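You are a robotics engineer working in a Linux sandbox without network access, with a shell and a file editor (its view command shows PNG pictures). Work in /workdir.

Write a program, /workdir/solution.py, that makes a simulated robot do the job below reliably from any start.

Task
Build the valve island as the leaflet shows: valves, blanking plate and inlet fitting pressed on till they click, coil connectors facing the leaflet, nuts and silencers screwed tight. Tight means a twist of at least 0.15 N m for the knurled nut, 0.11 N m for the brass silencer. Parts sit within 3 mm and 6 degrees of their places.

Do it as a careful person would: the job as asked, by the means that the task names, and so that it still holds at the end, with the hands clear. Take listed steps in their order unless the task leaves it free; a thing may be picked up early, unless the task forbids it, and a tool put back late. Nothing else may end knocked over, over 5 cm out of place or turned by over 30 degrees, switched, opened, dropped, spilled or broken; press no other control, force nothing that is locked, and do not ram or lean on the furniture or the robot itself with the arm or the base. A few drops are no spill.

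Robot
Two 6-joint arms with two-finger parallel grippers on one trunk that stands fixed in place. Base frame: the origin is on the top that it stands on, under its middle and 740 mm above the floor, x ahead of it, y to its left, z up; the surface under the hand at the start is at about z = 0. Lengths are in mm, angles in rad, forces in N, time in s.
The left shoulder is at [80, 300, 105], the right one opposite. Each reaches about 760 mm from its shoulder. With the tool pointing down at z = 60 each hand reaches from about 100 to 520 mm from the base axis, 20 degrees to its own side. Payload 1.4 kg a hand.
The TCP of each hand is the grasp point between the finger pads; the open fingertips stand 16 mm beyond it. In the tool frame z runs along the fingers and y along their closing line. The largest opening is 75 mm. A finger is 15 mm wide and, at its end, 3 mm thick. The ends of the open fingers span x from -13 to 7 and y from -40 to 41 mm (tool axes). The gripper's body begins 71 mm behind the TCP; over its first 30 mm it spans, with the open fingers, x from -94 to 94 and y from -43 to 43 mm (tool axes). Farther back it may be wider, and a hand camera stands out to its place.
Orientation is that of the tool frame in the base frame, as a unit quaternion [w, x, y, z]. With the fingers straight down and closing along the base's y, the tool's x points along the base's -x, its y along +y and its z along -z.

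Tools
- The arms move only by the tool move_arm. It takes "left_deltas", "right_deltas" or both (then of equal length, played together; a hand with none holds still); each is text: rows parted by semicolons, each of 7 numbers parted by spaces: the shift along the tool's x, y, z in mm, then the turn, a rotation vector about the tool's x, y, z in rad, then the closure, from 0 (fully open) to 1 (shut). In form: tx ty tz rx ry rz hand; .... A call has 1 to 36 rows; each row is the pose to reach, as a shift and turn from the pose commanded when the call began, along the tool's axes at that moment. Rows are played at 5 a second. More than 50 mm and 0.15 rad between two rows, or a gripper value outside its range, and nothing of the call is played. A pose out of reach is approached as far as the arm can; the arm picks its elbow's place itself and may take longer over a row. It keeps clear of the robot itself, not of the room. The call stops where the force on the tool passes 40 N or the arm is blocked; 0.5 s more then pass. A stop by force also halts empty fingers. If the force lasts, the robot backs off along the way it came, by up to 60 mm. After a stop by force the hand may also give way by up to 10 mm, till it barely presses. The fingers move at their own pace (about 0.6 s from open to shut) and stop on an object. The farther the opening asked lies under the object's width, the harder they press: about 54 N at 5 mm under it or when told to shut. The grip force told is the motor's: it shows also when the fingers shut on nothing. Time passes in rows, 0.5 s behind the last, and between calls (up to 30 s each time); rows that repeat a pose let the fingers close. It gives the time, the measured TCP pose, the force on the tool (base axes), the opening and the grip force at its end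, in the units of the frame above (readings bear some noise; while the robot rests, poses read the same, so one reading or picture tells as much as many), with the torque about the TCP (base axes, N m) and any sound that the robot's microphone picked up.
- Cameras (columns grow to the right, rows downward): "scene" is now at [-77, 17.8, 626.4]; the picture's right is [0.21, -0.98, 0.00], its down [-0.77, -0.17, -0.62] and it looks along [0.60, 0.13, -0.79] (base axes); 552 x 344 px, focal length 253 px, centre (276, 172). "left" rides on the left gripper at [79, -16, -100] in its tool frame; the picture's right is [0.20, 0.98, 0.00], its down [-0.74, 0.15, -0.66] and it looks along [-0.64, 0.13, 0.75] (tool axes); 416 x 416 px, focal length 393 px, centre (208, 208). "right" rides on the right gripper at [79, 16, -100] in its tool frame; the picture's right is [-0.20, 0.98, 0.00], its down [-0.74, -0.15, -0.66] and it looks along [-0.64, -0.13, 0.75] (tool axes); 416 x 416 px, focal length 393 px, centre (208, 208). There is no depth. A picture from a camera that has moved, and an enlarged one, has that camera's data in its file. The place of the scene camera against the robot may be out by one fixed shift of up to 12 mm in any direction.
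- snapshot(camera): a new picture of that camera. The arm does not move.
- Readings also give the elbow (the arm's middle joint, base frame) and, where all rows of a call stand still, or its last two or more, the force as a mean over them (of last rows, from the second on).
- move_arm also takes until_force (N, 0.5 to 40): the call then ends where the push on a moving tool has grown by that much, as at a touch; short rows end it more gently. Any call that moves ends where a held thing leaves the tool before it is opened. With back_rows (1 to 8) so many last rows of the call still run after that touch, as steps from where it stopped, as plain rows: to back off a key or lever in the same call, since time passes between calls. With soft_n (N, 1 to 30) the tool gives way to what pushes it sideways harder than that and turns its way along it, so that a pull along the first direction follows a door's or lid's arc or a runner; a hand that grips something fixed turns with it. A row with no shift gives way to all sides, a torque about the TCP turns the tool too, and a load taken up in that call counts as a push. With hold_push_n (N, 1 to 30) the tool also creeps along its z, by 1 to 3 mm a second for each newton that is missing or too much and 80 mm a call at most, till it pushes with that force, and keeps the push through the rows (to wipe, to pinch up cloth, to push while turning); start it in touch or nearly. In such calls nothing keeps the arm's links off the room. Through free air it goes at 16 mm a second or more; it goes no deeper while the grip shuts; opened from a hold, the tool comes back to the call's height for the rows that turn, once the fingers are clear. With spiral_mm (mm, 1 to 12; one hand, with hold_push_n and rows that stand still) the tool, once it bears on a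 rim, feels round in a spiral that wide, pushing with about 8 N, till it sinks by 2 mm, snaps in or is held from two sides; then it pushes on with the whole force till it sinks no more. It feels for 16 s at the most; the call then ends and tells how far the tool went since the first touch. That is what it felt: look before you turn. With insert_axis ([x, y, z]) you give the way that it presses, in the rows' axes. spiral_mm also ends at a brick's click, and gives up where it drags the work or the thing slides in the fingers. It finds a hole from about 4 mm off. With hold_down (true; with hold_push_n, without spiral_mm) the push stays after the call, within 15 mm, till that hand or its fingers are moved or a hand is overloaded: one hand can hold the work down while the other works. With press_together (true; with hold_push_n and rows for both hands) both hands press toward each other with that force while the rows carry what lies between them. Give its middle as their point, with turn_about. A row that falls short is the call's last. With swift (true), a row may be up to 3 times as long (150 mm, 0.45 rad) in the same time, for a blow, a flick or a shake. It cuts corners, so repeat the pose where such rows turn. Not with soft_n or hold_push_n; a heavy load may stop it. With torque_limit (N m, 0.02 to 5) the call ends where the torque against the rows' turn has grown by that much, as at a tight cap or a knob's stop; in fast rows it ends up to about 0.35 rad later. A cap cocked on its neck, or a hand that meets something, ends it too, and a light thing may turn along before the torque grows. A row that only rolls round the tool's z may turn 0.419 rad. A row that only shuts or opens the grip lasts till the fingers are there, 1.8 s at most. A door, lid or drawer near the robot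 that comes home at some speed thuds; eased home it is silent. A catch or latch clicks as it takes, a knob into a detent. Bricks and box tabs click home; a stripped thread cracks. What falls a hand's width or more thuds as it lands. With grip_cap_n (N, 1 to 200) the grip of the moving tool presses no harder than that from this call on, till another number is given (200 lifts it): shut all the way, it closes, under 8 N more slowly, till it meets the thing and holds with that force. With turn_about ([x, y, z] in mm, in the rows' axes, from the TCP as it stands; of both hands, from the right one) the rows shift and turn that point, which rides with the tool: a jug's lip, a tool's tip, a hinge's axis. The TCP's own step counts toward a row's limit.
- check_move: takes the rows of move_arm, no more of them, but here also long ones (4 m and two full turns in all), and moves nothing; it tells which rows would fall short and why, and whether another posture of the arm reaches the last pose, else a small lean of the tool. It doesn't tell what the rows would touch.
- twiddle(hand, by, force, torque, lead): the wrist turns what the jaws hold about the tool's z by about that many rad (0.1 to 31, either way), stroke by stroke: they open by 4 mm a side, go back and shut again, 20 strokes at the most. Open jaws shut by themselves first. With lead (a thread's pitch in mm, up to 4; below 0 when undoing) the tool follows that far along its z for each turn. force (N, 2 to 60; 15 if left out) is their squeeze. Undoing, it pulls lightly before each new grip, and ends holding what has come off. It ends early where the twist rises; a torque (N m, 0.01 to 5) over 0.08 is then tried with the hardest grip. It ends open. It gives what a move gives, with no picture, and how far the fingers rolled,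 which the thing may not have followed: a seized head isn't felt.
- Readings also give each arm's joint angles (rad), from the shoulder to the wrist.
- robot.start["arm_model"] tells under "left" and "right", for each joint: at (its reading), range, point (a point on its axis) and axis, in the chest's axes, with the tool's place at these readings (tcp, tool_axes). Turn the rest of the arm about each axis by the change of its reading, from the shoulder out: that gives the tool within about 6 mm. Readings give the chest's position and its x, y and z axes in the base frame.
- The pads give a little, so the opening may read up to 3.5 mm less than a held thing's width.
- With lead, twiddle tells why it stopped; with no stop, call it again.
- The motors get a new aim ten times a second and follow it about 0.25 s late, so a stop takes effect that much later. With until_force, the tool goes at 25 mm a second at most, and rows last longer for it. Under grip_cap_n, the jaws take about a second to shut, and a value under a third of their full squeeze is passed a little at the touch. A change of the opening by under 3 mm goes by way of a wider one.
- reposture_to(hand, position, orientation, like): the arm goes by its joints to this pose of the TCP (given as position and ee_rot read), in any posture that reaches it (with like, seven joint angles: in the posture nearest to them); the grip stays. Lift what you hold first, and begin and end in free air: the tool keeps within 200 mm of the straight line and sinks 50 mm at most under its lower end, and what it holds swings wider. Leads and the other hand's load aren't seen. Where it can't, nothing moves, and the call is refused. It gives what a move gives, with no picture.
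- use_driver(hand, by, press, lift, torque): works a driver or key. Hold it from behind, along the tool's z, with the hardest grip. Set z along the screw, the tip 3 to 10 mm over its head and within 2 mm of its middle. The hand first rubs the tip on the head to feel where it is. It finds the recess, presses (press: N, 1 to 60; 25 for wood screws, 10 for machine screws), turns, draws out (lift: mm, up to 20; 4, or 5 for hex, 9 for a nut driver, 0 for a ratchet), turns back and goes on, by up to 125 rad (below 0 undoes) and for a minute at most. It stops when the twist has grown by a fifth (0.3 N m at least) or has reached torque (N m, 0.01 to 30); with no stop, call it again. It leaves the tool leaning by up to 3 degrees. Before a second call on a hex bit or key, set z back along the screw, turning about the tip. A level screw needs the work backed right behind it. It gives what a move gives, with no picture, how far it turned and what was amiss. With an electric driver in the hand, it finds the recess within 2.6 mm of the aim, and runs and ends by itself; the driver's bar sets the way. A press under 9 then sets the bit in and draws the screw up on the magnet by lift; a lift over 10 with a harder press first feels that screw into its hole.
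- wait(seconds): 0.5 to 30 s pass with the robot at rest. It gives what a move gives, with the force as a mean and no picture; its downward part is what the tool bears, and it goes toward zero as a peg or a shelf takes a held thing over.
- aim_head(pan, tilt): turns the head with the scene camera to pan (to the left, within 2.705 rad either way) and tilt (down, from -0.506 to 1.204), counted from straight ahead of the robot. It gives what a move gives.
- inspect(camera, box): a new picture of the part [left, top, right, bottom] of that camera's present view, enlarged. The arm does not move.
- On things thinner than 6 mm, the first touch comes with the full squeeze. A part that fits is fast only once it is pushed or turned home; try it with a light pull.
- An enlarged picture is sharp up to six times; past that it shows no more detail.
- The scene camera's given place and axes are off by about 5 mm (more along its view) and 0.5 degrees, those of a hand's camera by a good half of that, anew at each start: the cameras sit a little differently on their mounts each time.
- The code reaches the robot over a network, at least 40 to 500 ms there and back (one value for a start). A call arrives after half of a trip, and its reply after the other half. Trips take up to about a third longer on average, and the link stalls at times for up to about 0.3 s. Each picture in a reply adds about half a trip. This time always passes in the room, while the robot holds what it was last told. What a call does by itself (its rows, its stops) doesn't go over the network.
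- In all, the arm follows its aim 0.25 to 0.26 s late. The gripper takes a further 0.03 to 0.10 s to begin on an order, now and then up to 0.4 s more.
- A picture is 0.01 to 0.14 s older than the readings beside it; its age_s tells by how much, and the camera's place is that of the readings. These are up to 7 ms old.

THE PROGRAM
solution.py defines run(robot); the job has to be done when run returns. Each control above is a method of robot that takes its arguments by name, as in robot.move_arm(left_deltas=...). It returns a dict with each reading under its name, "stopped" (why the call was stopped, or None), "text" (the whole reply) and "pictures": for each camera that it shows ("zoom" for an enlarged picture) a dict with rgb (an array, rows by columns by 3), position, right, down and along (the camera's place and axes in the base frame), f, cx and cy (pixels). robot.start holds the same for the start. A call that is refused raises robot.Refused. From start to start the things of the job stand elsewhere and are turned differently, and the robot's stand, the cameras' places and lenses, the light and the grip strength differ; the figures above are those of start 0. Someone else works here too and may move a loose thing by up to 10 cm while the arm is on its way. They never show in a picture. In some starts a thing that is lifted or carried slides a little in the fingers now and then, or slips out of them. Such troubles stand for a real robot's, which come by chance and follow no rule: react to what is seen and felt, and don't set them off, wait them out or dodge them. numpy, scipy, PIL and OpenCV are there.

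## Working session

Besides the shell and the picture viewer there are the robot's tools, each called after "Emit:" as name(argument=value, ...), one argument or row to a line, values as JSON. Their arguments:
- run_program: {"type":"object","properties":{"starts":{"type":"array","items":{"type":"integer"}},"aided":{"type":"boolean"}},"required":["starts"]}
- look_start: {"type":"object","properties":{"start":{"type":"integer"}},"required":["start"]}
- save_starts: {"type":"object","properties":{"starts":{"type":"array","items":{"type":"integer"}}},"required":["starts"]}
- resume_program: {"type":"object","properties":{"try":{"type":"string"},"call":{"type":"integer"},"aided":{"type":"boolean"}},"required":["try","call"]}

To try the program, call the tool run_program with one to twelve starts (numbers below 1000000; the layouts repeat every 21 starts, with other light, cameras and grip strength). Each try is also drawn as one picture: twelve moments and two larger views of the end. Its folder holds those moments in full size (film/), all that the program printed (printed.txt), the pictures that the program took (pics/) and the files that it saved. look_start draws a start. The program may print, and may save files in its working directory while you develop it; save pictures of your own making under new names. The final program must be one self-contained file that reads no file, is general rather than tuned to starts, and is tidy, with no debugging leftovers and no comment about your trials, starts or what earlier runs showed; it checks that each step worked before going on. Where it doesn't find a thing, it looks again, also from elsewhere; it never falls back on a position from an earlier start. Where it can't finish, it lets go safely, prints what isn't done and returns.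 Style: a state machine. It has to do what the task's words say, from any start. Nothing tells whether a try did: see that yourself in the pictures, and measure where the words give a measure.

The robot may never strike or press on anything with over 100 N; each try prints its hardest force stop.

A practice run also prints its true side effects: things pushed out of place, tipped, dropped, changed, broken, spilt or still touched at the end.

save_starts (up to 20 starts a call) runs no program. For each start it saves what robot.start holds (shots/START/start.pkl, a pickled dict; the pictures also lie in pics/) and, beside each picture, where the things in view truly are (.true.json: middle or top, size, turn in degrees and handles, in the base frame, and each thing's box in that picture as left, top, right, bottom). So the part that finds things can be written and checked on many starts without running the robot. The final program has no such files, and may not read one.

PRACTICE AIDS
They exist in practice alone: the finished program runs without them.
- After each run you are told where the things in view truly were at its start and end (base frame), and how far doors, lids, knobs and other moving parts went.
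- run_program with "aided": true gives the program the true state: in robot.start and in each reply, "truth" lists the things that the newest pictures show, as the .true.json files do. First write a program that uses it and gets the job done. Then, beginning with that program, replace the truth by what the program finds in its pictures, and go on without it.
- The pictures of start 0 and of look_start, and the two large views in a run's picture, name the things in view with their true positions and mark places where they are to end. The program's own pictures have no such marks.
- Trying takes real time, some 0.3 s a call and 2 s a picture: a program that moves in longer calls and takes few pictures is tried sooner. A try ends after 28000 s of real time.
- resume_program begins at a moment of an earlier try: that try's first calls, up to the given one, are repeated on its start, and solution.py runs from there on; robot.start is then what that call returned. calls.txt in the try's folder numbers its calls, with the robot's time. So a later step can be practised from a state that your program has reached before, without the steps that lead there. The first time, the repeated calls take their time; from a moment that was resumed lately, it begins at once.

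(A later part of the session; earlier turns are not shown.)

```bash
cd /workdir; cat src/i_plan.py
```

```text
# ----------------------------------------------------------------------------------------------------------
# Planning: ways for an arm, and the grips that bring a part to its place
# ----------------------------------------------------------------------------------------------------------

SELF_MARGIN, TRAVEL_MARGIN = 10.0, 22.0
FOLDED = np.array([0.0, -14.0, 110.0, 82.0, 0.0, 0.0]) * DEG

# Where the pads may take a part: the axis that they close along, the point between them, the width, and a penalty.
VALVE_HOLDS = [(0, (0, -4, 16), 26, 0), (0, (0, -20, 22), 26, 1.5), (0, (0, 20, 19), 26, 2), (0, (0, -27, 28), 26, 5),
               (0, (0, 27, 24), 26, 5), (1, (0, 0, 17), 70, 8), (2, (0, -16, 17), 34, 1)]
STEM_WIDTH, STEM_PENALTY = 8.7, 6
HOLDS = {
    "plate": [(0, (0, 0, 12.5), 26, 0), (0, (0, -20, 12.5), 26, 2), (0, (0, 20, 12.5), 26, 2), (0, (0, 0, 8), 26, 1),
              (0, (0, 0, 4), 26, 1), (1, (0, 0, 12.5), 70, 8), (1, (0, 0, 4), 70, 8), (2, (0, 0, 8), 16, 1)],
    "coil": [(0, (0, -6, 14), 24, 0), (0, (0, -6, 21), 24, 1), (0, (0, -16, 24), 24, 4), (0, (0, 6, 23), 24, 4),
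             (1, (0, 0, 14), 44, 3), (2, (0, -8, 14), 28, 1)],
    "nut": [(0, (0, 0, 12), 22, 0), (0, (0, 0, 8), 22, 1), (0, (0, 0, 5), 22, 2), (0, (0, 4, 12), 22, 2),
            (0, (0, -4, 12), 22, 2), (2, (0, 0, 8), 16, 4), (2, (6, 0, 8), 16, 5)],
    "silencer": [(0, (0, 0, 27), 16, 0), (0, (0, 0, 36), 16, 1.5), (0, (0, 3, 27), 16, 2), (0, (0, -3, 27), 16, 2),
                 (2, (0, 0, 21.5), 43, 5), (2, (4.5, 0, 21.5), 43, 7)],
    "fitting": [(0, (0, 0, 28), 17.5, 0), (0, (0, 0, 36), 17.5, 2), (0, (0, 3, 29), 17.5, 2),
                (0, (0, -3, 29), 17.5, 2), (2, (0, 0, 20), 40, 5), (2, (4.5, 0, 20), 40, 7)],
    **{colour: VALVE_HOLDS for colour in VALVE_COLOURS},
}


def bearing(arm, point):
    return math.atan2(*(point - arm.foot)[1::-1])


def clearance(arm, q, obstacles, opening=None, most=TRAVEL_MARGIN):
    """How far the arm and its load keep off the obstacles and off the arm itself; bulky links count 3 mm less."""
    body = arm.body(q, arm.width if opening is None else opening)
    front = body[:1] + ([(arm.load.shape, body[0][1] @ arm.load.T)] if arm.load and opening is None else [])
    own = gap(front + body[1:3], [(FOOT, shift(*arm.foot)), body[5]], SELF_MARGIN)
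    if own < SELF_MARGIN:
        return own - SELF_MARGIN
    return min(gap(front, obstacles, most), gap(body[1:], obstacles, most + 3) - 3, lowest(body[1:]) - 3)


def height(arm, q):
    """Of the lowest point of the hand and its load."""
    hand = arm.body(q, arm.width)[:3]
    return lowest(hand + ([(arm.load.shape, hand[0][1] @ arm.load.T)] if arm.load else []))


def ways_up(arm, q):
    """Postures over q at several levels, reached by the shoulder alone or straight up."""
    found, turned = [], q
    for level in (85, 135, 190):
        while height(arm, turned) < level and turned[1] > -45 * DEG:
            turned = turned - np.eye(6)[1] * DEG
        straight = arm.above(arm.true_pose(q), [max(level - height(arm, q), 0)])[0]
        found += [up for up in (turned, straight, (straight + [q[0], *FOLDED[1:5], q[5]]) / 2)
                  if height(arm, up) > level - 25 and arm.rooms(up).min() > -2 * DEG]
    return list(dict.fromkeys(map(tuple, found)))


def plan_route(arm, goal, obstacles):
    """Joint postures that take the arm to the goal: up, across, if need be swung toward the front or folded, and down."""
    @functools.lru_cache(maxsize=None)
    def clear(a, b, enough):
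        between = np.linspace(a, b, int(np.abs(np.subtract(b, a)) @ [600, 600, 400, 250, 180, 130] / 35) + 2)
        return all(min(clearance(arm, q, obstacles), height(arm, q)) >= enough for q in between[1:])

    start, goal = tuple(arm.q), tuple(goal)
    crossings = sorted(itertools.product(*(enumerate(ways_up(arm, np.array(q))) for q in (start, goal))),
                       key=lambda pair: pair[0][0] + pair[1][0])
    routes = [[goal]] * int(norm(offset(arm.true_pose(np.array(goal)), arm.tool)[:2]) < 60)
    routes += [[up, over, goal] for (_, up), (_, over) in crossings]
    routes += [[up, *(((start[0] + goal[0]) / 3, *q[1:]) for q in (up, over)), over, goal] for (_, up), (_, over) in crossings]
    routes += [[up, *((q[0], *FOLDED[1:5], roll) for q in (start, goal)), over, goal]
               for (_, up), (_, over) in crossings for roll in (0, -90 * DEG, 90 * DEG)]
    leaving, arriving = (min(clearance(arm, q, obstacles), height(arm, q)) for q in np.array([start, goal]))

    def passable(route, slack):
        needs = [TRAVEL_MARGIN - 4 * slack] * len(route)
        needs[0] = min(needs[0], leaving - 2 - slack)
        needs[-1] = min(needs[-1], arriving - 2 - slack)
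        return all(map(clear, [start] + route, route, needs))

    usable = (np.array(route) for slack in (0, 2, 4) for route in routes if passable(route, slack))
    route = next(filter(arm.permits, itertools.islice(usable, 30)), None)
    if route is None:
        raise NoWay(f"no clear way for the {arm.side} arm")
    return route


def plan_view(world, arm, target, distance=220, roll=0.0, part=None, unlike=()):
    """A posture from which the hand's camera looks down on the target past the fingers, as steeply as it can.

    unlike: the places of the camera in earlier views, from which this one is to differ.
    """
    sight, out = unit(arm.mount[:3, 2] - 0.2 * arm.mount[:3, 1]), (target - arm.foot) * [1, 1, 0]
    target, poses, costs = target + max(155 - norm(out), 0) * unit(out), [], []
    for tilt, sway, twist, stretch in itertools.product(range(-20, 66, 5), (0, -20, 20),
                                                        (0, -40, 40, -75, 75, -110, 110), (1, 1.25, 1.6, 2)):
        R = pointing_down(bearing(arm, target), tilt * DEG) @ rx(sway * DEG) @ rz(roll + twist * DEG)
        poses.append(pose(R, target - R @ (arm.mount[:3, 3] + distance * stretch * sight)))
        costs.append(math.acos(-R[2] @ sight) / DEG + 40 * stretch + 0.6 * abs(sway) + 0.5 * abs(twist) - 2 * min(tilt, 0)
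                     + 200 * sum(max(0.45 - norm(R @ sight - unit(target - eye)), 0) for eye in unlike))
    postures, room = arm.postures(np.array(poses))
    options, obstacles = [], world.obstacles(arm, part)
    for i in np.argsort(costs):
        q, eye = postures[i], apply(poses[i], arm.mount[:3, 3])
        if options and costs[i] > min(options)[0]:
            break
        if room[i] > 3 * DEG and height(arm, q) > 85 and clearance(arm, q, obstacles, most=25) >= 25:
            hidden = any(shape.hides(apply(inv(T), [target]), apply(inv(T), eye), -1)[0] for shape, T, _ in obstacles)
            options.append((costs[i] + 70 * hidden + 10 * (45 - arm.self_gap(q, world.arms)), i))
    if not options:
        raise NoWay(f"no view for the {arm.side} hand")
    return postures[min(options)[1]]


@functools.lru_cache(maxsize=None)
def grips(kind):
    """All ways to hold a part: the tool's poses in the part's frame, the widths and the penalties."""
    found = []
    for axis, point, width, penalty in HOLDS[kind]:
        for side in (1,) if kind in ROUND and axis == 0 else (1, -1):
            y, z = side * np.eye(3)[axis], np.eye(3)[axis - 1]
            for turn in np.arange(36) * 10 * DEG:
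                tool = pose(np.c_[np.cross(y, z), y, z] @ ry(turn), point) @ shift(*-PAD)
                found.append((tool, width, penalty))
    if kind in VALVE_COLOURS:
        for yaw, tilt in itertools.product(range(0, 360, 15), (-20, 0, 15, 30, 40, 50, 56, 62, 66)):
            tool = pose(pointing_down(yaw * DEG, tilt * DEG), (0, STEM_Y, 48 + abs(tilt) / 8)) @ shift(*-PAD)
            found.append((tool, STEM_WIDTH, STEM_PENALTY))
    return tuple(np.array(column) for column in zip(*found))


def off_the_table(tools):
    """Which of these poses of the tool keep the hand's camera, heel and fingertips above the table."""
    points, least = np.array([[90, 0, -115, 1], [-99, 0, -58, 1], [7, 0, 16, 1], [-4, 0, 16, 1]]), [19, 5, -1.5, -1.5]
    return (tools[..., 2, :] @ points.T > least).all(-1)


def best_opening(arm, tool, width, obstacles):
    """The opening for fingers that come down round a part of this width, and the play that they then have."""
    q, high = arm.above(tool, (0, 40), along_pads=True)
    options = []
    for spare in (9, 6, 4, 2.5):
        opening = min(width + 2 * spare, FULL_OPENING)
        play = min((opening - width) / 2, clearance(arm, q, obstacles, opening, 9))
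        if options and play <= options[-1][1] and opening < options[-1][0]:
            break
        options.append((opening, play))
    opening, play = options[-1]
    return opening, min(play, clearance(arm, high, obstacles, opening, 9))


def collide(tools, opening, obstacles):
    """A quick test: which of these poses of the tool, all near one another, put the hand into an obstacle."""
    fingers = finger_shape(opening)
    points = np.vstack([fingers.corners, fingers.rim[fingers.rim[:, 2] > -45][::2], GRIPPER.solids[0].corners, (90, 0, -115)])
    points = (points @ tools[:, :3, :3].transpose(0, 2, 1) + tools[:, None, :3, 3]).reshape(-1, 3)
    inside = np.zeros(len(points), bool)
    for shape, T, _ in obstacles:
        if shape.distance(apply(inv(T), tools[:1, :3, 3]))[0] < 150:
            local = apply(inv(T), points)
            near = ((local > shape.low - 1) & (local < shape.high + 1)).all(1)
            inside[near] |= shape.distance(local[near]) < 1
    return inside.reshape(len(tools), -1).any(1)


class Move:
    """An arm takes a part that lies at `source` with the tool at `grip` in the part's frame, and brings it to `target`."""

    def __init__(self, arm, grip, width, play, source, target, final):
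        self.arm, self.grip, self.width, self.play = arm, grip, width, play
        self.source, self.target, self.final, self.troubles = source, target, final, 0


def plan_move(world, part, slot, aside=False, coming=()):
    """The first move of the cheapest series that brings a part to its slot, or None.

    Between two moves the part is set down, to be taken anew from another side or by the other arm.
    aside: the first move has to end on a free spot of the table.
    coming: things that are not there yet, but are to count as obstacles.
    """
    tools, widths, penalties = grips(part.kind)
    square = part.kind in ROUND and abs(part.T[2, 2]) > 0.9
    stops = [spun_like(part.T, world.M) if square else part.T, world.M @ shift(z=slot.rests_at) @ slot.seat]
    for spot, rest in itertools.product(world.free_spots(part), rest_poses(part.kind)[:1 if upright(part.T) else None]):
        yaws = [0] if part.kind in ROUND and abs(rest[2, 2]) > 0.9 else np.arange(12) * 30 * DEG
        stops += [pose(rz(yaw), spot) @ rest for yaw in yaws]
    spins = np.array([pose(rz(a)) for a in np.arange(24 if part.kind in ROUND else 1) * 15 * DEG])
    hands = (np.array(stops)[:, None] @ spins)[:, :, None] @ tools

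    # A stable part may be let go askew, where the hand would otherwise meet the table.
    askew = np.zeros(hands.shape[:3])
    for _ in range(0 if upright(part.T) or part.kind in ("silencer", "fitting") else 2):
        low = ~off_the_table(hands) & (np.arange(len(stops)) > 1)[:, None, None]
        askew += low
        for side in (-1, 1):
            chosen = low & (side * hands[..., 2, 0] > 0.4)
            hands[chosen] = shift(z=2) @ hands[chosen] @ about(ry(-side * 10 * DEG), PAD)

    slant = np.abs(hands[..., 2, 1])
    usable = (slant < (0.7 if part.stray else 0.14)) & (hands[..., 2, 2] < -0.38) & off_the_table(hands)
    usable[0] &= hands[0, ..., 2, :] @ [*TIP, 1] > (slant[0] - 0.14) * (widths / 2 + 12) - 1.5
    usable[1:] &= slant[1:] < 0.14
    usable[1] &= not slot.thread or widths < 30
    for stop, width in itertools.product((0, 1), set(widths)):
        chosen = usable[stop] & (widths == width)
        if chosen.any():
            usable[stop, chosen] = ~collide(hands[stop, chosen], width + 5, [*world.obstacles(part, *world.arms), *coming])
    rise = np.zeros(hands.shape)
    rise[1, ..., 2, 3] = slot.meets_at - slot.rests_at + 8
    costs = np.full((len(world.arms), *usable.shape), np.inf)
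    for arm, cost in zip(world.arms, costs):
        room = np.minimum(arm.postures(hands[usable])[1], arm.postures((hands + rise)[usable])[1]) / DEG
        room -= 2 * (np.nonzero(usable)[0] == 1)
        cost[usable] = np.where(room > 2.5, np.clip(9 - room, 0, None) ** 2 / 6, np.inf)
        if slot.thread:
            first_stroke = np.cumprod([np.isfinite(np.roll(cost[1], k, 0)) for k in range(12)], 0).sum(0)
            cost[1] += 20 / (1 + first_stroke)
        cost[1] += 25 * np.clip(-0.55 - hands[1, ..., 2, 0], 0, None)
        cost += 4 * hands[..., 2, 0] ** 2 + 30 * slant ** 2 + penalties + 2 * askew + 4 * (arm is not world.arms[0])
        cost += np.clip(4 - (hands[..., 2, :] @ [*TIP, 1]), 0, None)
        for T in world.failed_poses:
            cost += 6 * (apart(hands, T) < 15)
        for T in world.barred_poses[arm.side]:
            cost[apart(hands, T) < 15] = np.inf

    # Nearness to other things is dear to reckon, so it is added only for the grips of the series that looks best.
    # The longer that goes on, the more of it is put up with.
    plays = {}
    for attempt in range(1200):
        series = cheapest_series(np.where(askew > 0, np.inf, costs), costs, aside)
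        if series is None:
            return None
        if plays.keys() >= set(series):
            (a, _, _, g), (_, stop, _, _) = series[:2]
            source, target = (hands[index[1:]] @ inv(tools[g]) for index in series[:2])
            return Move(world.arms[a], tools[g], widths[g], plays[series[0]], source, target, stop == 1)
        for index in set(series) - plays.keys():
            arm, hand, g = world.arms[index[0]], hands[index[1:]], index[3]
            obstacles = [*world.in_the_way_of(arm, part), *coming]
            play = plays[index] = best_opening(arm, hand, widths[g], obstacles)[1]
            fits = gap([(GRIPPER, tools[g]), (CAMERAS[arm.side], tools[g])], [(part.shape, pose())], 4) >= 4
            costs[index] += max(0.0, 7 - play) ** 2 / 3 if play > 1.2 and fits else np.inf
            own = arm.self_gap(arm.postures(hand)[0], world.arms)
            costs[index] += max(0.0, 35 - own) ** 2 / 30 if own > 0 else np.inf
        costs[tuple(zip(*plays))] -= 0.1 * (attempt > 150)
    return None


def cheapest_series(taking, leaving, aside):
    """Indices (arm, stop, spin, grip), by turns of taking and leaving the part, from stop 0 to stop 1; or None."""
    take, leave = taking.min(2), leaving.min(2)
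    to_go = [np.where(np.arange(take.shape[1]) == 1, 0, np.inf)]
    for _ in range(3):
        holding = (leave + to_go[-1][:, None]).min(1, keepdims=True)
        to_go.append(np.minimum(to_go[-1], 8 + (take + holding).min((0, 2))))
    to_go[-1][:1 + aside] = np.inf
    series, stop = [], 0
    while stop != 1:
        onward = leave + to_go.pop()[:, None]
        total = take[:, stop] + onward.min(1)
        if not np.isfinite(total.min()):
            return None
        a, g = np.unravel_index(total.argmin(), total.shape)
        series.append((a, stop, taking[a, stop, :, g].argmin(), g))
        stop = onward[a, :, g].argmin()
        series.append((a, stop, leaving[a, stop, :, g].argmin(), g))
    return series


def lowest_point(things, R):
    """The point that meets a level surface first, of things that the tool carries at the orientation R."""
    corners = np.vstack([apply(T, shape.corners) for shape, T in things])
    heights = corners @ R[2]
    return corners[heights < heights.min() + 0.8].mean(0)


def plan_press(world, arm, slot, seat):
    """How to bear down on a part at its seat: the tool's pose, the point of it that touches, and the opening.

    The fingers keep off a valve's override button: they straddle it, or touch in front of it. They reach round a coil.
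    """
    all_round = range(0, 360, 30)
    touches = [(slot.shape.high * UP, 8, all_round)]
    if slot.kind in VALVE_COLOURS:
        touches = [((0, -4, 34), 14, (90, -90)), ((0, -21, 34), 0, all_round)]
    if slot.kind == "coil":
        touches = [((0, COIL_HOLE_Y, 12), 33, (90, -90)), ((0, COIL_HOLE_Y, 20), 31, (90, -90))]
    obstacles, options = world.obstacles(arm, slot) + [(slot.shape, shift(z=-9) @ seat)], []
    for rank, (point, opening, yaws) in enumerate(touches):
        for tilt, yaw in itertools.product(range(-20, 41, 10), yaws):
            R = pointing_down(yaw_of(seat) + yaw * DEG, tilt * DEG)
            contact = lowest_point([(finger_shape(opening), pose())], R)
            tool = pose(R, apply(seat, point) - R @ contact)
            postures, room = arm.postures(np.array([shift(z=10) @ tool, tool]))
            if room.min() > 2.5 * DEG and (play := clearance(arm, postures[1], obstacles, opening, 7)) > 2:
                cost = 40 * rank + abs(tilt) / 2 - 3 * play - min(room.min() / DEG, 10) + abs(postures[1, 5])
                options.append((cost + 3 * max(25 - arm.self_gap(postures[1], world.arms), 0), tool, contact, opening))
    if not options:
        raise Trouble("no room to press")
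    return min(options, key=lambda option: option[0])[1:]


def useful_shifts(arm, part, obstacles):
    """Clear shifts over the table that take a part into the open and within easy reach of the arm, the best first."""
    found = []
    for heading in bearing(arm, part.middle) + np.arange(24) * 15 * DEG:
        steps = np.r_[0, 24:201:8][:, None] * rz(heading)[:, 0]
        gaps = np.array([gap([(part.shape, shift(*step) @ part.T)], obstacles) for step in steps])
        strain = np.clip(np.abs(norm(part.middle + steps - arm.foot) - 350) - 170, 0, None)
        costs = 0.5 * strain - gaps + 0.1 * norm(steps)
        costs[np.minimum.accumulate(gaps) < min(gaps[0] - 1, 12)] = np.inf
        if costs.argmin():
            found.append((costs.min(), steps[costs.argmin()]))
    return [step for _, step in sorted(found, key=lambda f: f[0])]


def resting_lift(things, tool, part):
    """How far the tool has to be raised till the things that it carries are clear of a part."""
    lift = 0.0
    for shape, T in things:
        points, down = apply(inv(tool @ T) @ part.T, part.shape.rim), -(tool @ T)[2, :3]
        for planes in (solid.planes for solid in shape.solids):
            pace = planes[:, :3] @ down + 1e-9
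            crossings = (planes[:, 3:] + 1 - planes[:, :3] @ points.T) / pace[:, None]
            enter, leave = crossings[pace < 0].max(0), crossings[pace > 0].min(0)
            lift = leave[leave > enter].max(initial=lift)
    return lift


# The tool starts at a pose and moves by a step. Where it can't get down behind the part, it rides on its far edge.
Push = collections.namedtuple("Push", "tool contact step riding")
PUSH_ANGLES = np.array(list(itertools.product((*range(-56, 0, 8), *range(0, 77, 4)), (0, -15, 15),
                                              (0, -45, 45, -70, 70, -90, 90, -105, 105))))


def plan_push(arm, part, obstacles, opening=0, load=(), margin=2 * DEG):
    """How the closed fingers, or the (shape, pose) that they hold, can push or rake a part to a better place; or None."""
    pusher = [(finger_shape(opening), pose()), *load]
    tilt, sway, roll = PUSH_ANGLES.T * DEG
    turns = pointing_down(bearing(arm, part.middle) + sway, tilt) @ rz(roll)
    contacts = np.array([lowest_point(pusher, R) for R in turns])
    hands = pose(turns, -np.einsum("nij,nj->ni", turns, contacts))
    awkward = np.abs(PUSH_ANGLES) @ [1, 0.2, 0.05]

    def clear(tool, step):
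        tools = np.array([shift(*step * share) @ tool for share in np.linspace(0, 1, 6)] + [shift(z=15) @ tool])
        postures, room = arm.postures(tools)
        return (room.min() > margin and all(clearance(arm, q, obstacles, opening, 3) >= 3 for q in postures)
                and all(gap([(shape, T @ held) for shape, held in load], obstacles, 5) >= 5 for T in tools)
                and all(arm.self_gap(q, [arm]) > 5 for q in (*postures, *arm.above(tool, [50]))))

    for step in useful_shifts(arm, part, obstacles)[:7]:
        way, options = unit(step), []
        line = part.middle * [1, 1, 0] + (lowest([(part.shape, part.T)]) + 5) * UP - np.arange(60)[:, None] * way
        rear = line[np.flatnonzero(part.shape.distance(apply(inv(part.T), line + 5 * UP)) < 0.5).max(initial=0)]
        for beyond in (16, 10):
            tools = shift(*(rear - beyond * way)) @ hands
            hopeful = (contacts[:, 2] > 10) & (arm.postures(shift(z=20) @ tools)[1] > margin)
            for i in sorted(np.flatnonzero(hopeful), key=awkward.__getitem__):
                lift = resting_lift(pusher, tools[i], part)
                edge = resting_lift(pusher, shift(*way * (beyond + 2)) @ tools[i], part)
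                tool = shift(z=lift) @ tools[i]
                if 0.3 * beyond + lift <= edge < 45 and clear(tool, step):
                    options.append((awkward[i] - beyond, Push(tool, contacts[i], step, lift > 0)))
                    break
        if options:
            return min(options, key=lambda option: option[0])[1]
    return None


def plan_rake(world, arm, part):
    """A long part that the arm can take by one end to rake in a part beyond its reach, and that move; or None."""
    options = []
    for rake in world.loose:
        if rake is not part and rake.kind in ("plate", "coil", *VALVE_COLOURS):
            tools, widths, _ = grips(rake.kind)
            hands = rake.T @ tools
            usable = (np.abs(hands[:, 2, 1]) < 0.14) & (hands[:, 2, 2] < -0.45) & off_the_table(hands) & (widths < 30)
            for g in np.flatnonzero(usable & (arm.postures(hands)[1] > 4 * DEG)):
                if all(apart(hands[g], T) > 15 for T in world.failed_poses + world.barred_poses[arm.side]):
                    options.append((apply(inv(tools[g]), rake.shape.corners)[:, 2].max(), rake, tools[g], widths[g]))
    tries = 0
    for _, rake, grip, width in sorted(options, key=lambda option: -option[0]):
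        play = best_opening(arm, rake.T @ grip, width, world.in_the_way_of(arm, rake))[1]
        if play > 3 and arm.self_gap(arm.postures(rake.T @ grip)[0], world.arms) > 25 and tries < 5:
            tries += 1
            if plan_push(arm, part, world.in_the_way_of(arm, part), width, [(rake.shape, inv(grip))]):
                return rake, Move(arm, grip, width, play, rake.T, rake.T, False)
    return None


def plan_strokes(arm, centre, drop, opening, obstacles):
    """The longest clockwise run of tool poses whose fingers reach down round a point, and can sink with it by drop."""
    runs = []
    for tilt in (0, 8, 15, 22, 30):
        hand = pose(pointing_down(0, tilt * DEG)) @ shift(*-PAD)
        hand = shift(z=-lowest([(finger_shape(opening), hand)])) @ hand
        tools = np.array([pose(rz(bearing(arm, centre) + a * DEG), centre) for a in np.arange(105, -106, -7.5)]) @ hand
        postures, room = arm.postures(shift(z=-drop) @ tools)
        room = np.minimum(room, arm.postures(tools)[1])
        usable = [r > 2 * DEG and clearance(arm, q, obstacles, opening, 3) >= 2 for q, r in zip(postures, room)]
        for good, run in itertools.groupby(range(len(tools)), usable.__getitem__):
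            run = tools[list(run)]
            runs.append((good * len(run) - 0.15 * tilt, run))
    worth, run = max(runs, key=lambda r: r[0])
    if worth <= 0:
        raise Trouble("no room to turn")
    return run
```

```bash
cd /workdir; cat src/h_world.py; cat src/e_arm.py
```

```text
# ----------------------------------------------------------------------------------------------------------
# What is known of the workplace
# ----------------------------------------------------------------------------------------------------------

# How high over its place a part first meets the pins, the hole or the stem, and from how far aside these catch it.
MEETS_AT = {"silencer": 9.0, "fitting": 13.0, "coil": 38.0, "nut": 10.0}
CATCHES_FROM = {"coil": 1.8, "nut": 2.4}

# Tightening the nut drags a coil clockwise, so it is put on turned a little the other way.
COIL_LEAD = 1 * DEG

# The forces, in N, with which a part is pushed home, one after the other; a valve may be a tight fit.
PUSHES = {"coil": (3,), "fitting": (3, 5, 7, 10, 14), "plate": (4, 7, 10, 15, 20),
          **dict.fromkeys(VALVE_COLOURS, (5, 9, 14, 19, 24, 29))}

# Of those that are screwed: the thread's length and pitch, how high up the fingertips take them, and N m for tight.
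Thread = collections.namedtuple("Thread", "length pitch grip_height tight")
THREADS = {"silencer": Thread(5.0, 1.67, 20.0, 0.11), "nut": Thread(8.0, 1.25, 4.5, 0.15)}

CELL, BENCH_FRONT, BENCH_END = 10.0, -350.0, 680.0
CELLS_X, CELLS_Y = np.arange(-700, 701, CELL), np.arange(-400, 401, CELL)


class Slot:
    """A place on the island, in the manifold's frame, and the leaflet's step in which it is filled."""

    def __init__(self, step, kind, x, y, z, under=None):
        self.step, self.kind, self.shape, self.under = step, kind, SHAPES[kind], under
        self.seat = pose(rz(COIL_LEAD * (kind == "coil")), (x, y, z))
        self.meets_at, self.catch, self.thread = MEETS_AT.get(kind, 7.2), CATCHES_FROM.get(kind, 1.2), THREADS.get(kind)
        self.rests_at = self.thread.length if self.thread else 0.0
        self.clicks, self.pushes = not self.thread and kind != "coil", PUSHES.get(kind, ())
        self.filled = self.fast = self.done = self.snapped = False
        self.standing, self.or_else, self.mendings = self.rests_at, [], 0

    def __str__(self):
        name = self.kind + " valve" * (self.kind in VALVE_COLOURS)
        return f"{name} on the {self.under}" if self.under else name


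def island_slots(order):
    slots = [Slot(2, "silencer", x, 0, DECK - 9) for x in EXHAUSTS] + [Slot(3, "fitting", INLET, 0, DECK - 14)]
    for x, kind in zip(STATIONS, order):
        slots.append(Slot(3 if kind == "plate" else 4, kind, x, 0, DECK))
        if kind != "plate":
            slots.append(Slot(5, "coil", x, STEM_Y - COIL_HOLE_Y, DECK + 28, slots[-1]))
            slots.append(Slot(6, "nut", x, STEM_Y, DECK + 56, slots[-1]))
    return sorted(slots, key=lambda s: s.step)


class World:
    """Things are (shape, pose, how far in mm the pose may be off). Parts of the kinds `astray` may lie anywhere."""

    def __init__(self, arms):
        self.arms, self.M = arms, None
        self.fixtures, self.slots, self.loose = [], [], []
        self.not_found, self.failed_poses, self.barred_poses = [], [], {arm.side: [] for arm in arms}
        self.astray = set()

        # For each cell of the table: whether it was ever seen bare, and how likely a missing part is there.
        self.bare = np.zeros((len(CELLS_Y), len(CELLS_X)), bool)
        self.likely = np.ones(self.bare.shape, np.float32)

    def fixed_things(self, but=()):
        things = self.fixtures + [(s.shape, self.M @ s.seat, 4) for s in self.slots if s.filled and s not in but]
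        for arm in self.arms:
            if arm not in but:
                things += [(shape, T, 10) for shape, T in [(FOOT, shift(*arm.foot)), *arm.body(arm.q, arm.width)]]
        return things + [(POLE, self.arms[0].stand, 12)]

    def obstacles(self, *but):
        """All things but these arms, parts and slots."""
        return self.fixed_things(but) + [(p.shape, p.T, 3) for p in self.loose if p not in but] + [(BACK_BOARD, self.M, 8)]

    def in_the_way_of(self, arm, *but):
        """The obstacles that an arm will have once the other one is parked."""
        other = next(a for a in self.arms if a is not arm)
        parked = [(FOOT, shift(*other.foot)), *other.body(other.home, other.width)]
        return self.obstacles(*but, *self.arms) + [(shape, T, 10) for shape, T in parked]

    def island(self):
        """The manifold with the parts on it that can sit in one way only, and the other parts on it."""
        exact = [s for s in self.slots if s.done and s.clicks and s.kind not in ROUND]
        solids = [solid.moved(s.seat) for s in exact for solid in s.shape.solids]
        marks = [(apply(s.seat, ring), colour) for s in exact for ring, colour in s.shape.marks]
        others = [(s.shape, self.M @ s.seat, 1.5) for s in self.slots if s.filled and s not in exact]
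        return Shape(MANIFOLD.solids + solids, MANIFOLD.marks + marks), others

    def heed_clicks(self, arm, in_hand=None):
        """Takes in which catches have taken hold or let go, going by where the hand was."""
        while arm.clicks:
            point, sound = arm.clicks.pop(0)
            slots = [s for s in self.slots if s.clicks and (s.filled or s is in_hand)]
            slots.sort(key=lambda s: abs(apply(inv(self.M @ s.seat), point)[0]))
            if sound == "pop":
                self.suspect(slots)
            elif slots:
                slots[0].fast, slots[0].snapped, slots[0].or_else = True, True, []

    @staticmethod
    def suspect(slots):
        """One of these has let go. The first is pressed anew, and only if that stays silent the next."""
        slots = [s for s in slots if s.fast]
        if slots:
            slots[0].fast, slots[0].done, slots[0].or_else = False, False, slots[1:]

    def left_over(self, kind):
        return COUNTS[kind] - sum(s.filled and s.kind == kind for s in self.slots)

    def missing(self):
        """The kinds of which fewer loose parts are known than there must be."""
        return [k for k in SHAPES if sum(p.kind == k and p.quality > CERTAIN for p in self.loose) < self.left_over(k)]

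    def doubtful(self):
        """The uncertain finds that may be missing parts."""
        return [p for p in self.loose if p.quality <= CERTAIN and p.kind in self.missing()]

    def notice(self, viewer, picture, centre, span, in_doubt=None):
        """Takes in what a picture shows of the table within a square round the centre, and gives the parts there.

        in_doubt: a part that is to be forgotten unless it is found anew.
        """
        def in_view(part):
            inside = np.abs((part.middle - centre) @ self.M[:3, :2]).max() < span
            return inside and picture.shows(picture.project(apply(part.T, part.shape.rim))).mean() > 0.7

        known = self.fixed_things([viewer]) + [(OUTLETS, self.M, 2)] + (viewer.covers(2) if viewer in self.arms else [])
        evidence = Evidence(picture, viewer.table, centre, known)
        pixels = plane_pixels(evidence.picture, self.M, CELLS_X, CELLS_Y)
        shown, covered = evidence.picture.shows(pixels), sample(np.float32(evidence.covered), pixels) > 0.3
        like_table = sample(evidence.table, pixels) > 0.7
        self.bare |= shown & like_table & ~covered
        self.likely[shown] *= np.where(like_table, 0.3 * covered, 3 - 2 * covered)[shown]
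        self.loose = [p for p in self.loose if not (in_view(p) and evidence.denies(p.shape, p.T))]
        kinds, expected = filter(self.left_over, SHAPES), list(filter(in_view, self.loose))
        found = list(filter(in_view, find_parts(evidence, kinds, centre, 1.4 * span, expected)))
        for part, former in itertools.product(found, expected):
            if part.kind == former.kind in self.astray and part.overlaps(former):
                part.turn_like(former)
        self.loose = [p for p in self.loose if p is not in_doubt]
        for part in found:
            rivals = [p for p in self.loose if p.overlaps(part)]
            if all(part.merit > p.merit * (0.5 if p.kind == part.kind else 1) for p in rivals):
                self.loose = [p for p in self.loose if p not in rivals] + [part]
                for same in (p for p in rivals if p.kind == part.kind and apart(p.T, part.T) < 8):
                    part.checked, part.spaced = same.checked, same.spaced
        for part in found:
            if part in self.doubtful() or part.kind in self.astray and part.quality < PLAIN:
                part.confirm(viewer.picture(apply(part.T, part.shape.corners), 12), known)
        return [p for p in found if p in self.loose]

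    def grow_stale(self):
        """Things have moved: a missing part may be anywhere, and a new find counts for more than an old one."""
        self.likely[:], self.not_found = 1, []
        for part in self.loose:
            part.score /= 4

    def trust(self, part):
        """A find counts less where a close look has found nothing before."""
        return part.quality / (1 + sum(map(part.overlaps, self.not_found)))

    def forget_surplus(self):
        """Keeps as many of each kind as there must be."""
        ranked = sorted(self.loose, key=self.trust, reverse=True)
        self.loose = [p for kind in SHAPES for p in [p for p in ranked if p.kind == kind][:self.left_over(kind)]]

    def seek_strays(self, viewer, pictures, kind, centre, span):
        """What looks like such a part, on or against other things, in pictures from several sides; the best first."""
        fixed = self.fixtures + [(OUTLETS, self.M, 2)] + [(FOOT, shift(*arm.foot), 2) for arm in self.arms]
        fixed += [(s.shape, self.M @ s.seat, 2) for s in self.slots if s.filled]
        fixed += [(p.shape, p.T, 2) for p in self.loose if p.quality > (PLAIN if p.kind == kind else CERTAIN)]
        found = find_strays([Novelty(p, viewer.table, centre, fixed + p.covers) for p in pictures], kind, centre, fixed, span)
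        trace("stray", kind, span, [(part.quality, part.middle, math.acos(part.T[2, 2]) / DEG) for part in found[:3]])
        show("stray", pictures, [(part.shape, part.T) for part in found[:2]], (kind, centre, fixed, viewer.table, span))
        return found

    def take_in_stray(self, part):
        """A silencer or a nut may have fallen right onto its thread; any other part counts as loose."""
        self.loose = [p for p in self.loose if p.kind != part.kind or p.quality > PLAIN or norm(p.middle - part.middle) > 150]
        for slot in self.slots:
            x, y, z = (inv(self.M @ slot.seat) @ part.T)[:3, 3]
            if slot.kind == part.kind and slot.thread and upright(part.T) and math.hypot(x, y) < 4 and z < slot.meets_at:
                slot.filled = True
                return
        part.checked, part.stray, part.spaced = True, True, lowest([(part.shape, part.T)]) > 5
        self.loose.append(part)

    def cells(self):
        return apply(self.M, np.dstack(np.meshgrid(CELLS_X, CELLS_Y, 0)))

    def cleared_under(self, grid, things):
        for shape, T, *_ in things:
            fill(grid, (apply(inv(self.M) @ T, shape.corners)[:, :2] - [CELLS_X[0], CELLS_Y[0]]) / CELL, 0)
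        return grid

    def hiding_place(self, near):
        """Where a missing part most likely lies, rather near a point than far from it."""
        aloft, points = bool(self.astray & set(self.missing())), self.cells()
        taken = [(p.shape, p.T) for p in self.loose] + [t for t in self.fixtures if t[0] is EASEL or not aloft]
        likely = self.cleared_under(cv2.erode(self.likely.clip(0, 3), np.ones((2, 2))), taken)
        likely *= np.min([norm(points - arm.foot) for arm in self.arms], 0) < 790
        likely *= (CELLS_Y[:, None] > BENCH_FRONT) & (np.abs(CELLS_X) < BENCH_END) & (norm(points) > 60)
        worth = cv2.GaussianBlur(likely, (0, 0), 4) ** 0.5 / (1 + (norm(points - near) / 300) ** 2)
        place = points.reshape(-1, 3)[worth.argmax()]
        return place + aloft * self.ground(place) * UP

    def ground(self, place):
        """About how high a thing comes to lie that falls there."""
        return DECK * (MANIFOLD.distance(apply(inv(self.M), [place * [1, 1, 0]]))[0] < 30)

    def looked_at(self, place):
        around = norm((self.cells() - place)[..., :2]) < 85
        self.likely[around] = 0.01 * self.likely[around].clip(0, 1)

    def cluttered(self, place):
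        """Whether there is anything near a place that a part could lie on or lean against."""
        things = self.fixtures + [(p.shape, p.T) for p in self.loose] + [(FOOT, shift(*arm.foot)) for arm in self.arms]
        return any(shape.distance(apply(inv(T), [place]))[0] < 90 for shape, T, *_ in things)

    def free_spots(self, part):
        """A few places on the bare table where this part could be set down, within easy reach of one arm or both."""
        free = self.cleared_under(cv2.morphologyEx(np.uint8(self.bare), cv2.MORPH_CLOSE, disc(2)),
                                  self.obstacles(part, *self.arms) + [(FOOT, shift(*arm.foot)) for arm in self.arms])
        room = CELL * cv2.distanceTransform(np.pad(free, 1), cv2.DIST_L2, 5)[1:-1, 1:-1].ravel()
        points = self.cells().reshape(-1, 3)
        near, far = (norm(points - arm.foot) for arm in self.arms)
        worth = 3 * np.minimum(room, part.shape.radius + 45) - 0.1 * norm(points - part.middle)
        worth[(room < part.shape.radius + 12) | (norm(points - POLE.centre * [1, 1, 0]) < 230) | (points[:, 0] < 0)] = -np.inf
        spots = []
        for strain in (np.abs(near - 300), np.maximum(near, far), np.abs(near - 420), np.abs(near - 340)):
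            best = np.argmax(worth - 0.6 * strain)
            if np.isfinite(worth[best]):
                spots.append(points[best])
                worth[norm(points - points[best]) < 60] = -np.inf
        return spots
# ----------------------------------------------------------------------------------------------------------
# The arms
# ----------------------------------------------------------------------------------------------------------

UPPER_ARM, FOREARM, FOREARM_BEND, WRIST_LINK = 264.0, math.hypot(245, 60), math.atan2(60, 245), 74.0
SHOULDER_OUT, SHOULDER_UP = 20.0, 105.0
WRIST_TO_TCP = np.array([44.0, 0.0, 166.3])
PAD, TIP = np.array([-2.0, 0.0, 8.0]), np.array([1.0, 0.0, 16.0])
FULL_OPENING, EMPTY = 75.0, 4.0

# What separates the true arm from its motors: six joint offsets, a shift and a tilt of its foot against the head
# camera's view, and the sag of the three pitch joints. The robot's readings are set to be right in one posture.
ERROR_USUAL = np.r_[0, 0, 0, -2 * DEG, np.zeros(10)]
ERROR_SPREAD = np.r_[np.array([1, 1, 1, 3.5, 2, 3]) * DEG, 9, 9, 5, np.array([0.4, 0.4, 0.4, 0.4, 0.5]) * DEG]
TRUE_POSTURE = np.array([0.0, 0.44, 1.33, 1.38, 0.0, 0.0])

# The joints are springs (N mm per rad) with friction: they stop short of their aim, and a pulse must pass a floor.
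STIFFNESS = np.array([80, 80, 80, 10, 10, 10]) * 1000.0
FRICTION_LAG = np.array([0.38, 0.16, 0.88, 0.68, 0.72, 0.74]) * DEG
PULSE_FLOOR, PULSE_GAIN = np.array([1.35, 1.45, 1.4, 1.05, 1.05, 1.18]), np.array([1.6, 1.35, 1.45, 2.1, 2.2, 1.9])


class Trouble(Exception):
< truncated lines 259-366 >
... def postures(self, T):
        """The joints that truly bring the tool to one pose or many, and the least room that they have to their ends."""
        true = self.joints_for(inv(self.stand) @ T)
        q = true - self.joint_errors(true - self.errors[:6], self.errors)
        return q, self.rooms(q).min(-1)

    def solve(self, T, margin=DEG):
        q, room = self.postures(T)
        if np.min(room) < margin:
            raise Trouble("a pose is out of reach")
        return q

    def above(self, T, heights, along_pads=False):
        """Postures so far over the pose T; the tool leans where it has to, and backs off the arm's base."""
        out = (T[:3, 3] - self.foot) * [1, 1, 0]
        leaning = np.array([nudge(T, np.r_[0, 0, 0, np.cross(unit(out), UP) * lean * DEG]) for lean in range(45)])
        way = UP + np.clip((150 - norm(out)) / 50, 0, 1) * unit(out)
        way -= T[:3, 1] * (way @ T[:3, 1]) * along_pads
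        options = (self.postures(shift(*way * height) @ leaning) for height in heights)
        return [q[np.argmax(np.minimum(room, 2.5 * DEG))] for q, room in options]

    def parking(self, azimuth, radius):
        return self.joints_for(pose(pointing_down(azimuth), self.foot + rz(azimuth) @ [radius, 0, 140]))

    def shapes_at(self, poses, opening):
        hand = (finger_shape(round(opening)), GRIPPER, CAMERAS[self.side])
        return [(shape, poses[3]) for shape in hand] + list(zip(LINKS, poses))[::-1]

    def body(self, q, opening):
        """The shapes of the fingers, the gripper, the camera, the wrist, the forearm and the upper arm."""
        return self.shapes_at(self.stand @ np.array(self.link_poses(q + self.joint_errors(q, self.errors))), opening)

    def self_gap(self, q, arms):
        """How far, as the robot reckons it, the hand keeps off the pole, the arm's own base and the other arm, parked."""
        body = self.shapes_at(self.link_poses(self.reckoned(q)), 40)
        robot = [(POLE, pose()), body[5]] + [(FOOT, shift(*arm.foot)) for arm in arms]
        robot += [link for arm in arms if arm is not self for link in arm.body(arm.home, arm.width)]
        return gap(body[:4], robot, 45)

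    def jacobian(self, q, point=(0, 0, 0)):
        """Shift of a point of the tool, and turn of the tool, for each joint."""
        at = shift(*point)
        here = self.true_pose(q) @ at
        return np.array([offset(T, here) for T in self.true_pose(q + 1e-5 * np.eye(6)) @ at]).T / 1e-5

    @property
    def q(self):
        return self.joints_for(self.bias @ self.told)

    @property
    def aim(self):
        return self.joints_for(self.bias @ self.commanded)

    @property
    def tool(self):
        return self.true_pose(self.q)

    def learn(self, tool, spread):
        """Takes in where the camera says that the tool truly is, and fits the arm's errors to all such sightings."""
        spread = spread + np.diag(np.array([0.8, 0.8, 0.8, 0.004, 0.004, 0.004]) ** 2)
        others = [s for s in self.sightings if apart(s[0], self.told, 200) > 30]
        self.sightings = others[:4] + others[4:][-12:] + [(self.told, tool, np.linalg.inv(np.linalg.cholesky(spread)))]
        told, seen, whitening = zip(*self.sightings)

        def misses(scaled):
            errors = ERROR_USUAL + scaled * ERROR_SPREAD
            q = self.joints_for(self.reading_bias(errors) @ told)
            expected = self.foot_error(errors) @ self.tool_pose(q + self.joint_errors(q, errors))
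            return np.array([white @ offset(a, b) for white, a, b in zip(whitening, seen, expected)])

        scaled = (self.errors - ERROR_USUAL) / ERROR_SPREAD
        for turn in range(3):
            miss = misses(scaled)
            trust = 1 / np.sqrt(1 + (norm(miss) / 6) ** 2) if turn else np.ones(len(miss))
            J = np.array([((misses(scaled + d) - miss) * trust[:, None]).ravel() / 1e-4
                          for d in 1e-4 * np.eye(len(scaled))]).T
            scaled = scaled - np.linalg.solve(J.T @ J + np.eye(len(scaled)),
                                              J.T @ (miss * trust[:, None]).ravel() + scaled)
        self.assume(ERROR_USUAL + scaled * ERROR_SPREAD)

    # Readings and pictures

    def note(self, reply):
        self.told = pose(quaternion_matrix(reply[self.side + "_ee_rot"]), reply[self.side + "_position"])
        self.width, self.squeeze = reply[self.side + "_gripper_width"], reply[self.side + "_grasp_force"]
        self.force, self.moment = np.array(reply[self.side + "_ft_force"]), np.array(reply[self.side + "_moment"])
        self.text, self.stopped = reply["text"], reply["stopped"]
        self.listen(reply)

    def listen(self, reply):
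        """Notes where the hand was when a catch was heard to take hold (snap) or to let go (pop)."""
        sounds = re.findall(r"snap|pop", " ".join(re.findall(r"heard:.*", reply["text"])))
        self.clicks += [(apply(self.tool, PAD), sound) for sound in sorted(sounds, reverse=True)]

    def picture(self, points=None, margin=0.0):
        """A picture of the hand's camera once it has stopped swaying, enlarged round these points if any are given."""
        for _ in range(4):
            if points is None:
                reply = self.robot.snapshot(camera=self.side)
            else:
                whole = Picture(self.robot.start["pictures"][self.side], self.tool @ self.mount)
                reply = self.robot.inspect(camera=self.side, box=zoom_box(whole, points, margin))
            picture = Picture(reply["pictures"][self.side if points is None else "zoom"])
            self.listen(reply)
            before, self.told = self.told, picture.camera @ inv(self.told_mount)
            picture.camera = self.tool @ self.mount
            if apart(before, self.told, 200) < 3:
                break
            trace("swaying", apart(before, self.told, 200))
            self.note(self.robot.wait(seconds=0.5))
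        return picture

    def covers(self, margin=1.0):
        """The fingers, the gripper and the load, as things that hide edges from the hand's camera."""
        load = [(self.load.shape, self.tool @ self.load.T, margin)] if self.load else []
        return [(finger_shape(round(self.width, 1)), self.tool, margin), (GRIPPER, self.tool, margin)] + load

    def find_fingers(self):
        """Finds the camera's true place on the hand from the open fingertips."""
        tool, outline = self.tool, fingertip_outline(self.width)
        tips = apply(tool, [[0, side * self.width / 2, 6] for side in (-1, 1)])
        pictures, fits = [self.picture(tip, 18) for tip in tips], []
        for tip, picture in zip(tips, pictures):
            slid = apply(search(outline, tool, picture, tip, 11, grain=0.5) @ inv(tool), tip) - tip
            fits.append(fit_edges(outline, shift(*slid) @ tool, pictures, [4, 4, 4, 1e-5, 1e-5, 1e-5], reach=4, rounds=7))
        fit = max(fits, key=lambda f: f.support)
        trace("finger fit", [f.support for f in fits])
        show("finger0", pictures[0], [(outline, fit.T)])
        show("finger1", pictures[1], [(outline, fit.T)])
        if fit.support > self.mount_support:
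            self.mount, self.mount_support = inv(fit.T) @ tool @ self.mount, fit.support

    # Moving

    def anchor(self):
        """Makes the pose that the arm stands in the commanded one, so that the next rows start from a known pose."""
        T = self.within_range(self.told, DEG)
        try:
            self.note(self.robot.reposture_to(hand=self.side, position=T[:3, 3].tolist(),
                                              orientation=matrix_quaternion(T)))
            self.commanded = T
        except self.robot.Refused:
            if self.stopped or "out of reach" in self.text:
                self.commanded = self.told

    def rows(self, poses, openings):
        """The text that commands these poses; a turn runs on past half a circle, rather than jump to the other side."""
        rows, turn = [], np.zeros(3)
        for D, opening in zip(inv(self.commanded) @ poses, openings):
            turns = rotvec(D) - np.outer([0, 2 * math.pi], unit(rotvec(D)))
            turn = turns[norm(turns - turn).argmin()]
            rows.append(" ".join(f"{v:.6f}" for v in (*D[:3, 3], *turn, 1 - opening / FULL_OPENING)))
        return "; ".join(rows)

    def in_steps(self, path, pace=1):
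        """The poses to command for a row of postures, with as many put between as the length of a row asks for."""
        steps = [self.commanded]
        for a, b in zip([self.aim, *path], path):
            n, excess = 0, 2.0
            while excess > 1:
                n = max(n + 1, int(n * excess))
                poses = self.within_range(inv(self.bias) @ self.tool_pose(np.linspace(a, b, n + 1)), 0.004)
                moves = np.array([offset(B, A) for A, B in zip(poses, poses[1:])])
                excess = max(norm(moves[:, :3]).max() / 42, norm(moves[:, 3:]).max() / 0.13) / pace
            steps += list(poses[1:])
        return np.array(steps[1:])

    def play(self, path, opening=None, pace=1.0, pressing=False, **options):
        """Commands a row of joint postures, with what it takes to bear the load. False if the arm fell short."""
        if self.load:
            path = [self.pushing(q, -WEIGHTS[self.load.kind], self.load.middle) for q in path]
        if pace > 1:
            options["swift"] = True
        steps = self.in_steps(path, pace)
        wanted = np.atleast_1d(self.opening if opening is None else opening).clip(0, FULL_OPENING)
        openings = np.r_[wanted, np.full(len(steps) - len(wanted), wanted[-1])]
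        for i in range(0, len(steps), 36):
            rows = self.rows(steps[i:i + 36], openings[i:i + 36])
            self.note(self.robot.move_arm(**{self.side + "_deltas": rows}, **options))
            self.commanded, self.opening = steps[i:i + 36][-1], float(openings[i:i + 36][-1])
            if self.load and self.width < EMPTY:
                raise Trouble(f"the {self.load.kind} has slipped out")
            if self.stopped and "blocked" not in self.stopped and not pressing:
                raise Trouble(f"the {self.side} arm was stopped: {self.stopped}")
            if self.stopped or "out of reach" in self.text:
                self.anchor()
                return False
        return True

    def permits(self, path, last=36):
        """Whether the robot, which keeps the arm off itself, would play so many last rows of a path in full."""
        steps = self.in_steps(path, 2.5)
        if len(steps) > 36:
            steps = np.concatenate([steps[np.linspace(0, len(steps) - 11, 26).astype(int)], steps[-10:]])
        reply = self.robot.check_move(**{self.side + "_deltas": self.rows(steps, [self.opening] * len(steps))})
        short = re.search(r"fall short: row [\d, ]*?(\d+) \(", reply["text"])
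        return not short or int(short[1]) <= len(steps) - last

    @staticmethod
    def lag(q, ways):
        """How far friction holds each joint back when it moves these ways; it grows with the weight on the joint."""
        upper, fore, hand = np.sin(np.cumsum(q[1:4]) - [0, FOREARM_BEND, 0])
        weight = np.abs([0, upper + 0.7 * fore + 0.15 * hand, 1, hand, 0, 0])
        return ways * (FRICTION_LAG + weight * ([0, 1.02, 0, 0.2, 0, 0] - ways * [0, 0.22, 0.1, 0.15, 0, 0]) * DEG)

    def settle(self, T, point=(0, 0, 0), across=0.4, along=2.0, turn=1.0 * DEG):
        """Brings a point of the tool to where the pose T has it, within so much across and along the way it dips.

        Friction holds a joint against small commands, so it is tapped along by short pulses, and only as many
        joints as the remaining miss needs are moved.
        """
        def excess(d):
            return max(norm(d[:2]), abs(d[2]), norm(d[3:]))

        boost = np.ones(6)
        for _ in range(12):
            q = self.q
            J, measure = self.jacobian(q, point), np.eye(6)
            measure[:2, 2] = -J[:2, 1] / J[2, 1]
            measure /= np.array([across, across, along, turn, turn, turn])[:, None]
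            J, miss = measure @ J, measure @ offset(T @ shift(*point), self.tool @ shift(*point))
            if excess(miss) < 1:
                return True
            for joints in ([3, 4], [0, 3], [0, 3, 4, 5], [0, 1, 3, 4, 5], [0, 1, 2, 3, 4, 5]):
                free = np.isin(range(6), joints)
                for _ in range(2):
                    A = J * free
                    step = np.linalg.solve(A.T @ A + np.eye(6) / (6 * DEG) ** 2, A.T @ miss)
                    free &= self.rooms(q + step + self.lag(q, np.sign(step))) > 0
                if excess(miss - J @ step) < 0.75:
                    break
            step *= min(1.0, 2.5 * DEG / np.abs(step).max()) * (np.abs(step) > 0.03 * DEG)
            lag = self.lag(q, np.sign(step)) * boost
            rows = [lag * PULSE_FLOOR + PULSE_GAIN * step]
            if np.abs(step[:3]).max() > 0.6 * DEG:
                rows = [lag + step * share for share in (0.5, 1, 1)]
            if not step.any() or not self.play(q + [*rows, step]):
                return False
            short = (step - (self.q - q)) * np.sign(step) / (np.abs(step) + 0.1 * DEG)
            boost = (boost + 0.18 * short.clip(-1, 1)).clip(0.6, 1.7)
        return False

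    def line(self, start, end, step):
        """Joint postures along the straight way between two true poses of the tool."""
        d = offset(end, start)
        n = int(max(norm(d[:3]) / step, norm(d[3:]) / 0.1)) + 1
        return self.solve(np.array([nudge(start, d * (i + 1) / n) for i in range(n)]), -2 * DEG)

    def follow(self, path, opening=None, pace=1.0):
        """Plays a path with each joint sent ahead by what friction holds it back."""
        ways = np.clip(np.diff([self.q, *path], axis=0) / (0.4 * DEG), -1, 1)
        ahead = [q + 0.9 * self.lag(q, way) for q, way in zip(path, ways)]
        return self.play(ahead + [ahead[-1], path[-1]], opening, pace)

    def dip(self, depth, point):
        """Lowers a point of the tool by the shoulder alone, which keeps it from drifting sideways; below zero it rises."""
        q, shoulder = self.q, np.eye(6)[1]
        angle = -depth / self.jacobian(q, point)[2, 1]
        lag, shares = self.lag(q, np.sign(angle) * shoulder), np.linspace(0, 1, int(abs(depth) / 2) + 2)[1:]
        self.play([q + lag + shoulder * angle * share for share in shares])

    def pushing(self, q, force, point):
        """The aim with which a point of the tool bears down with this force while the joints stand at q."""
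        return q - self.jacobian(q, point)[2] * force / STIFFNESS

    def push(self, force, point):
        aim = self.pushing(self.q, force, point)
        self.play([*np.linspace(self.aim, aim, 4)[1:], aim], pressing=True)

    def grip(self, openings, force=200.0):
        """Moves the fingers through these openings while the joints rest where they are."""
        return self.play([self.q] * len(openings), openings, grip_cap_n=force)
```

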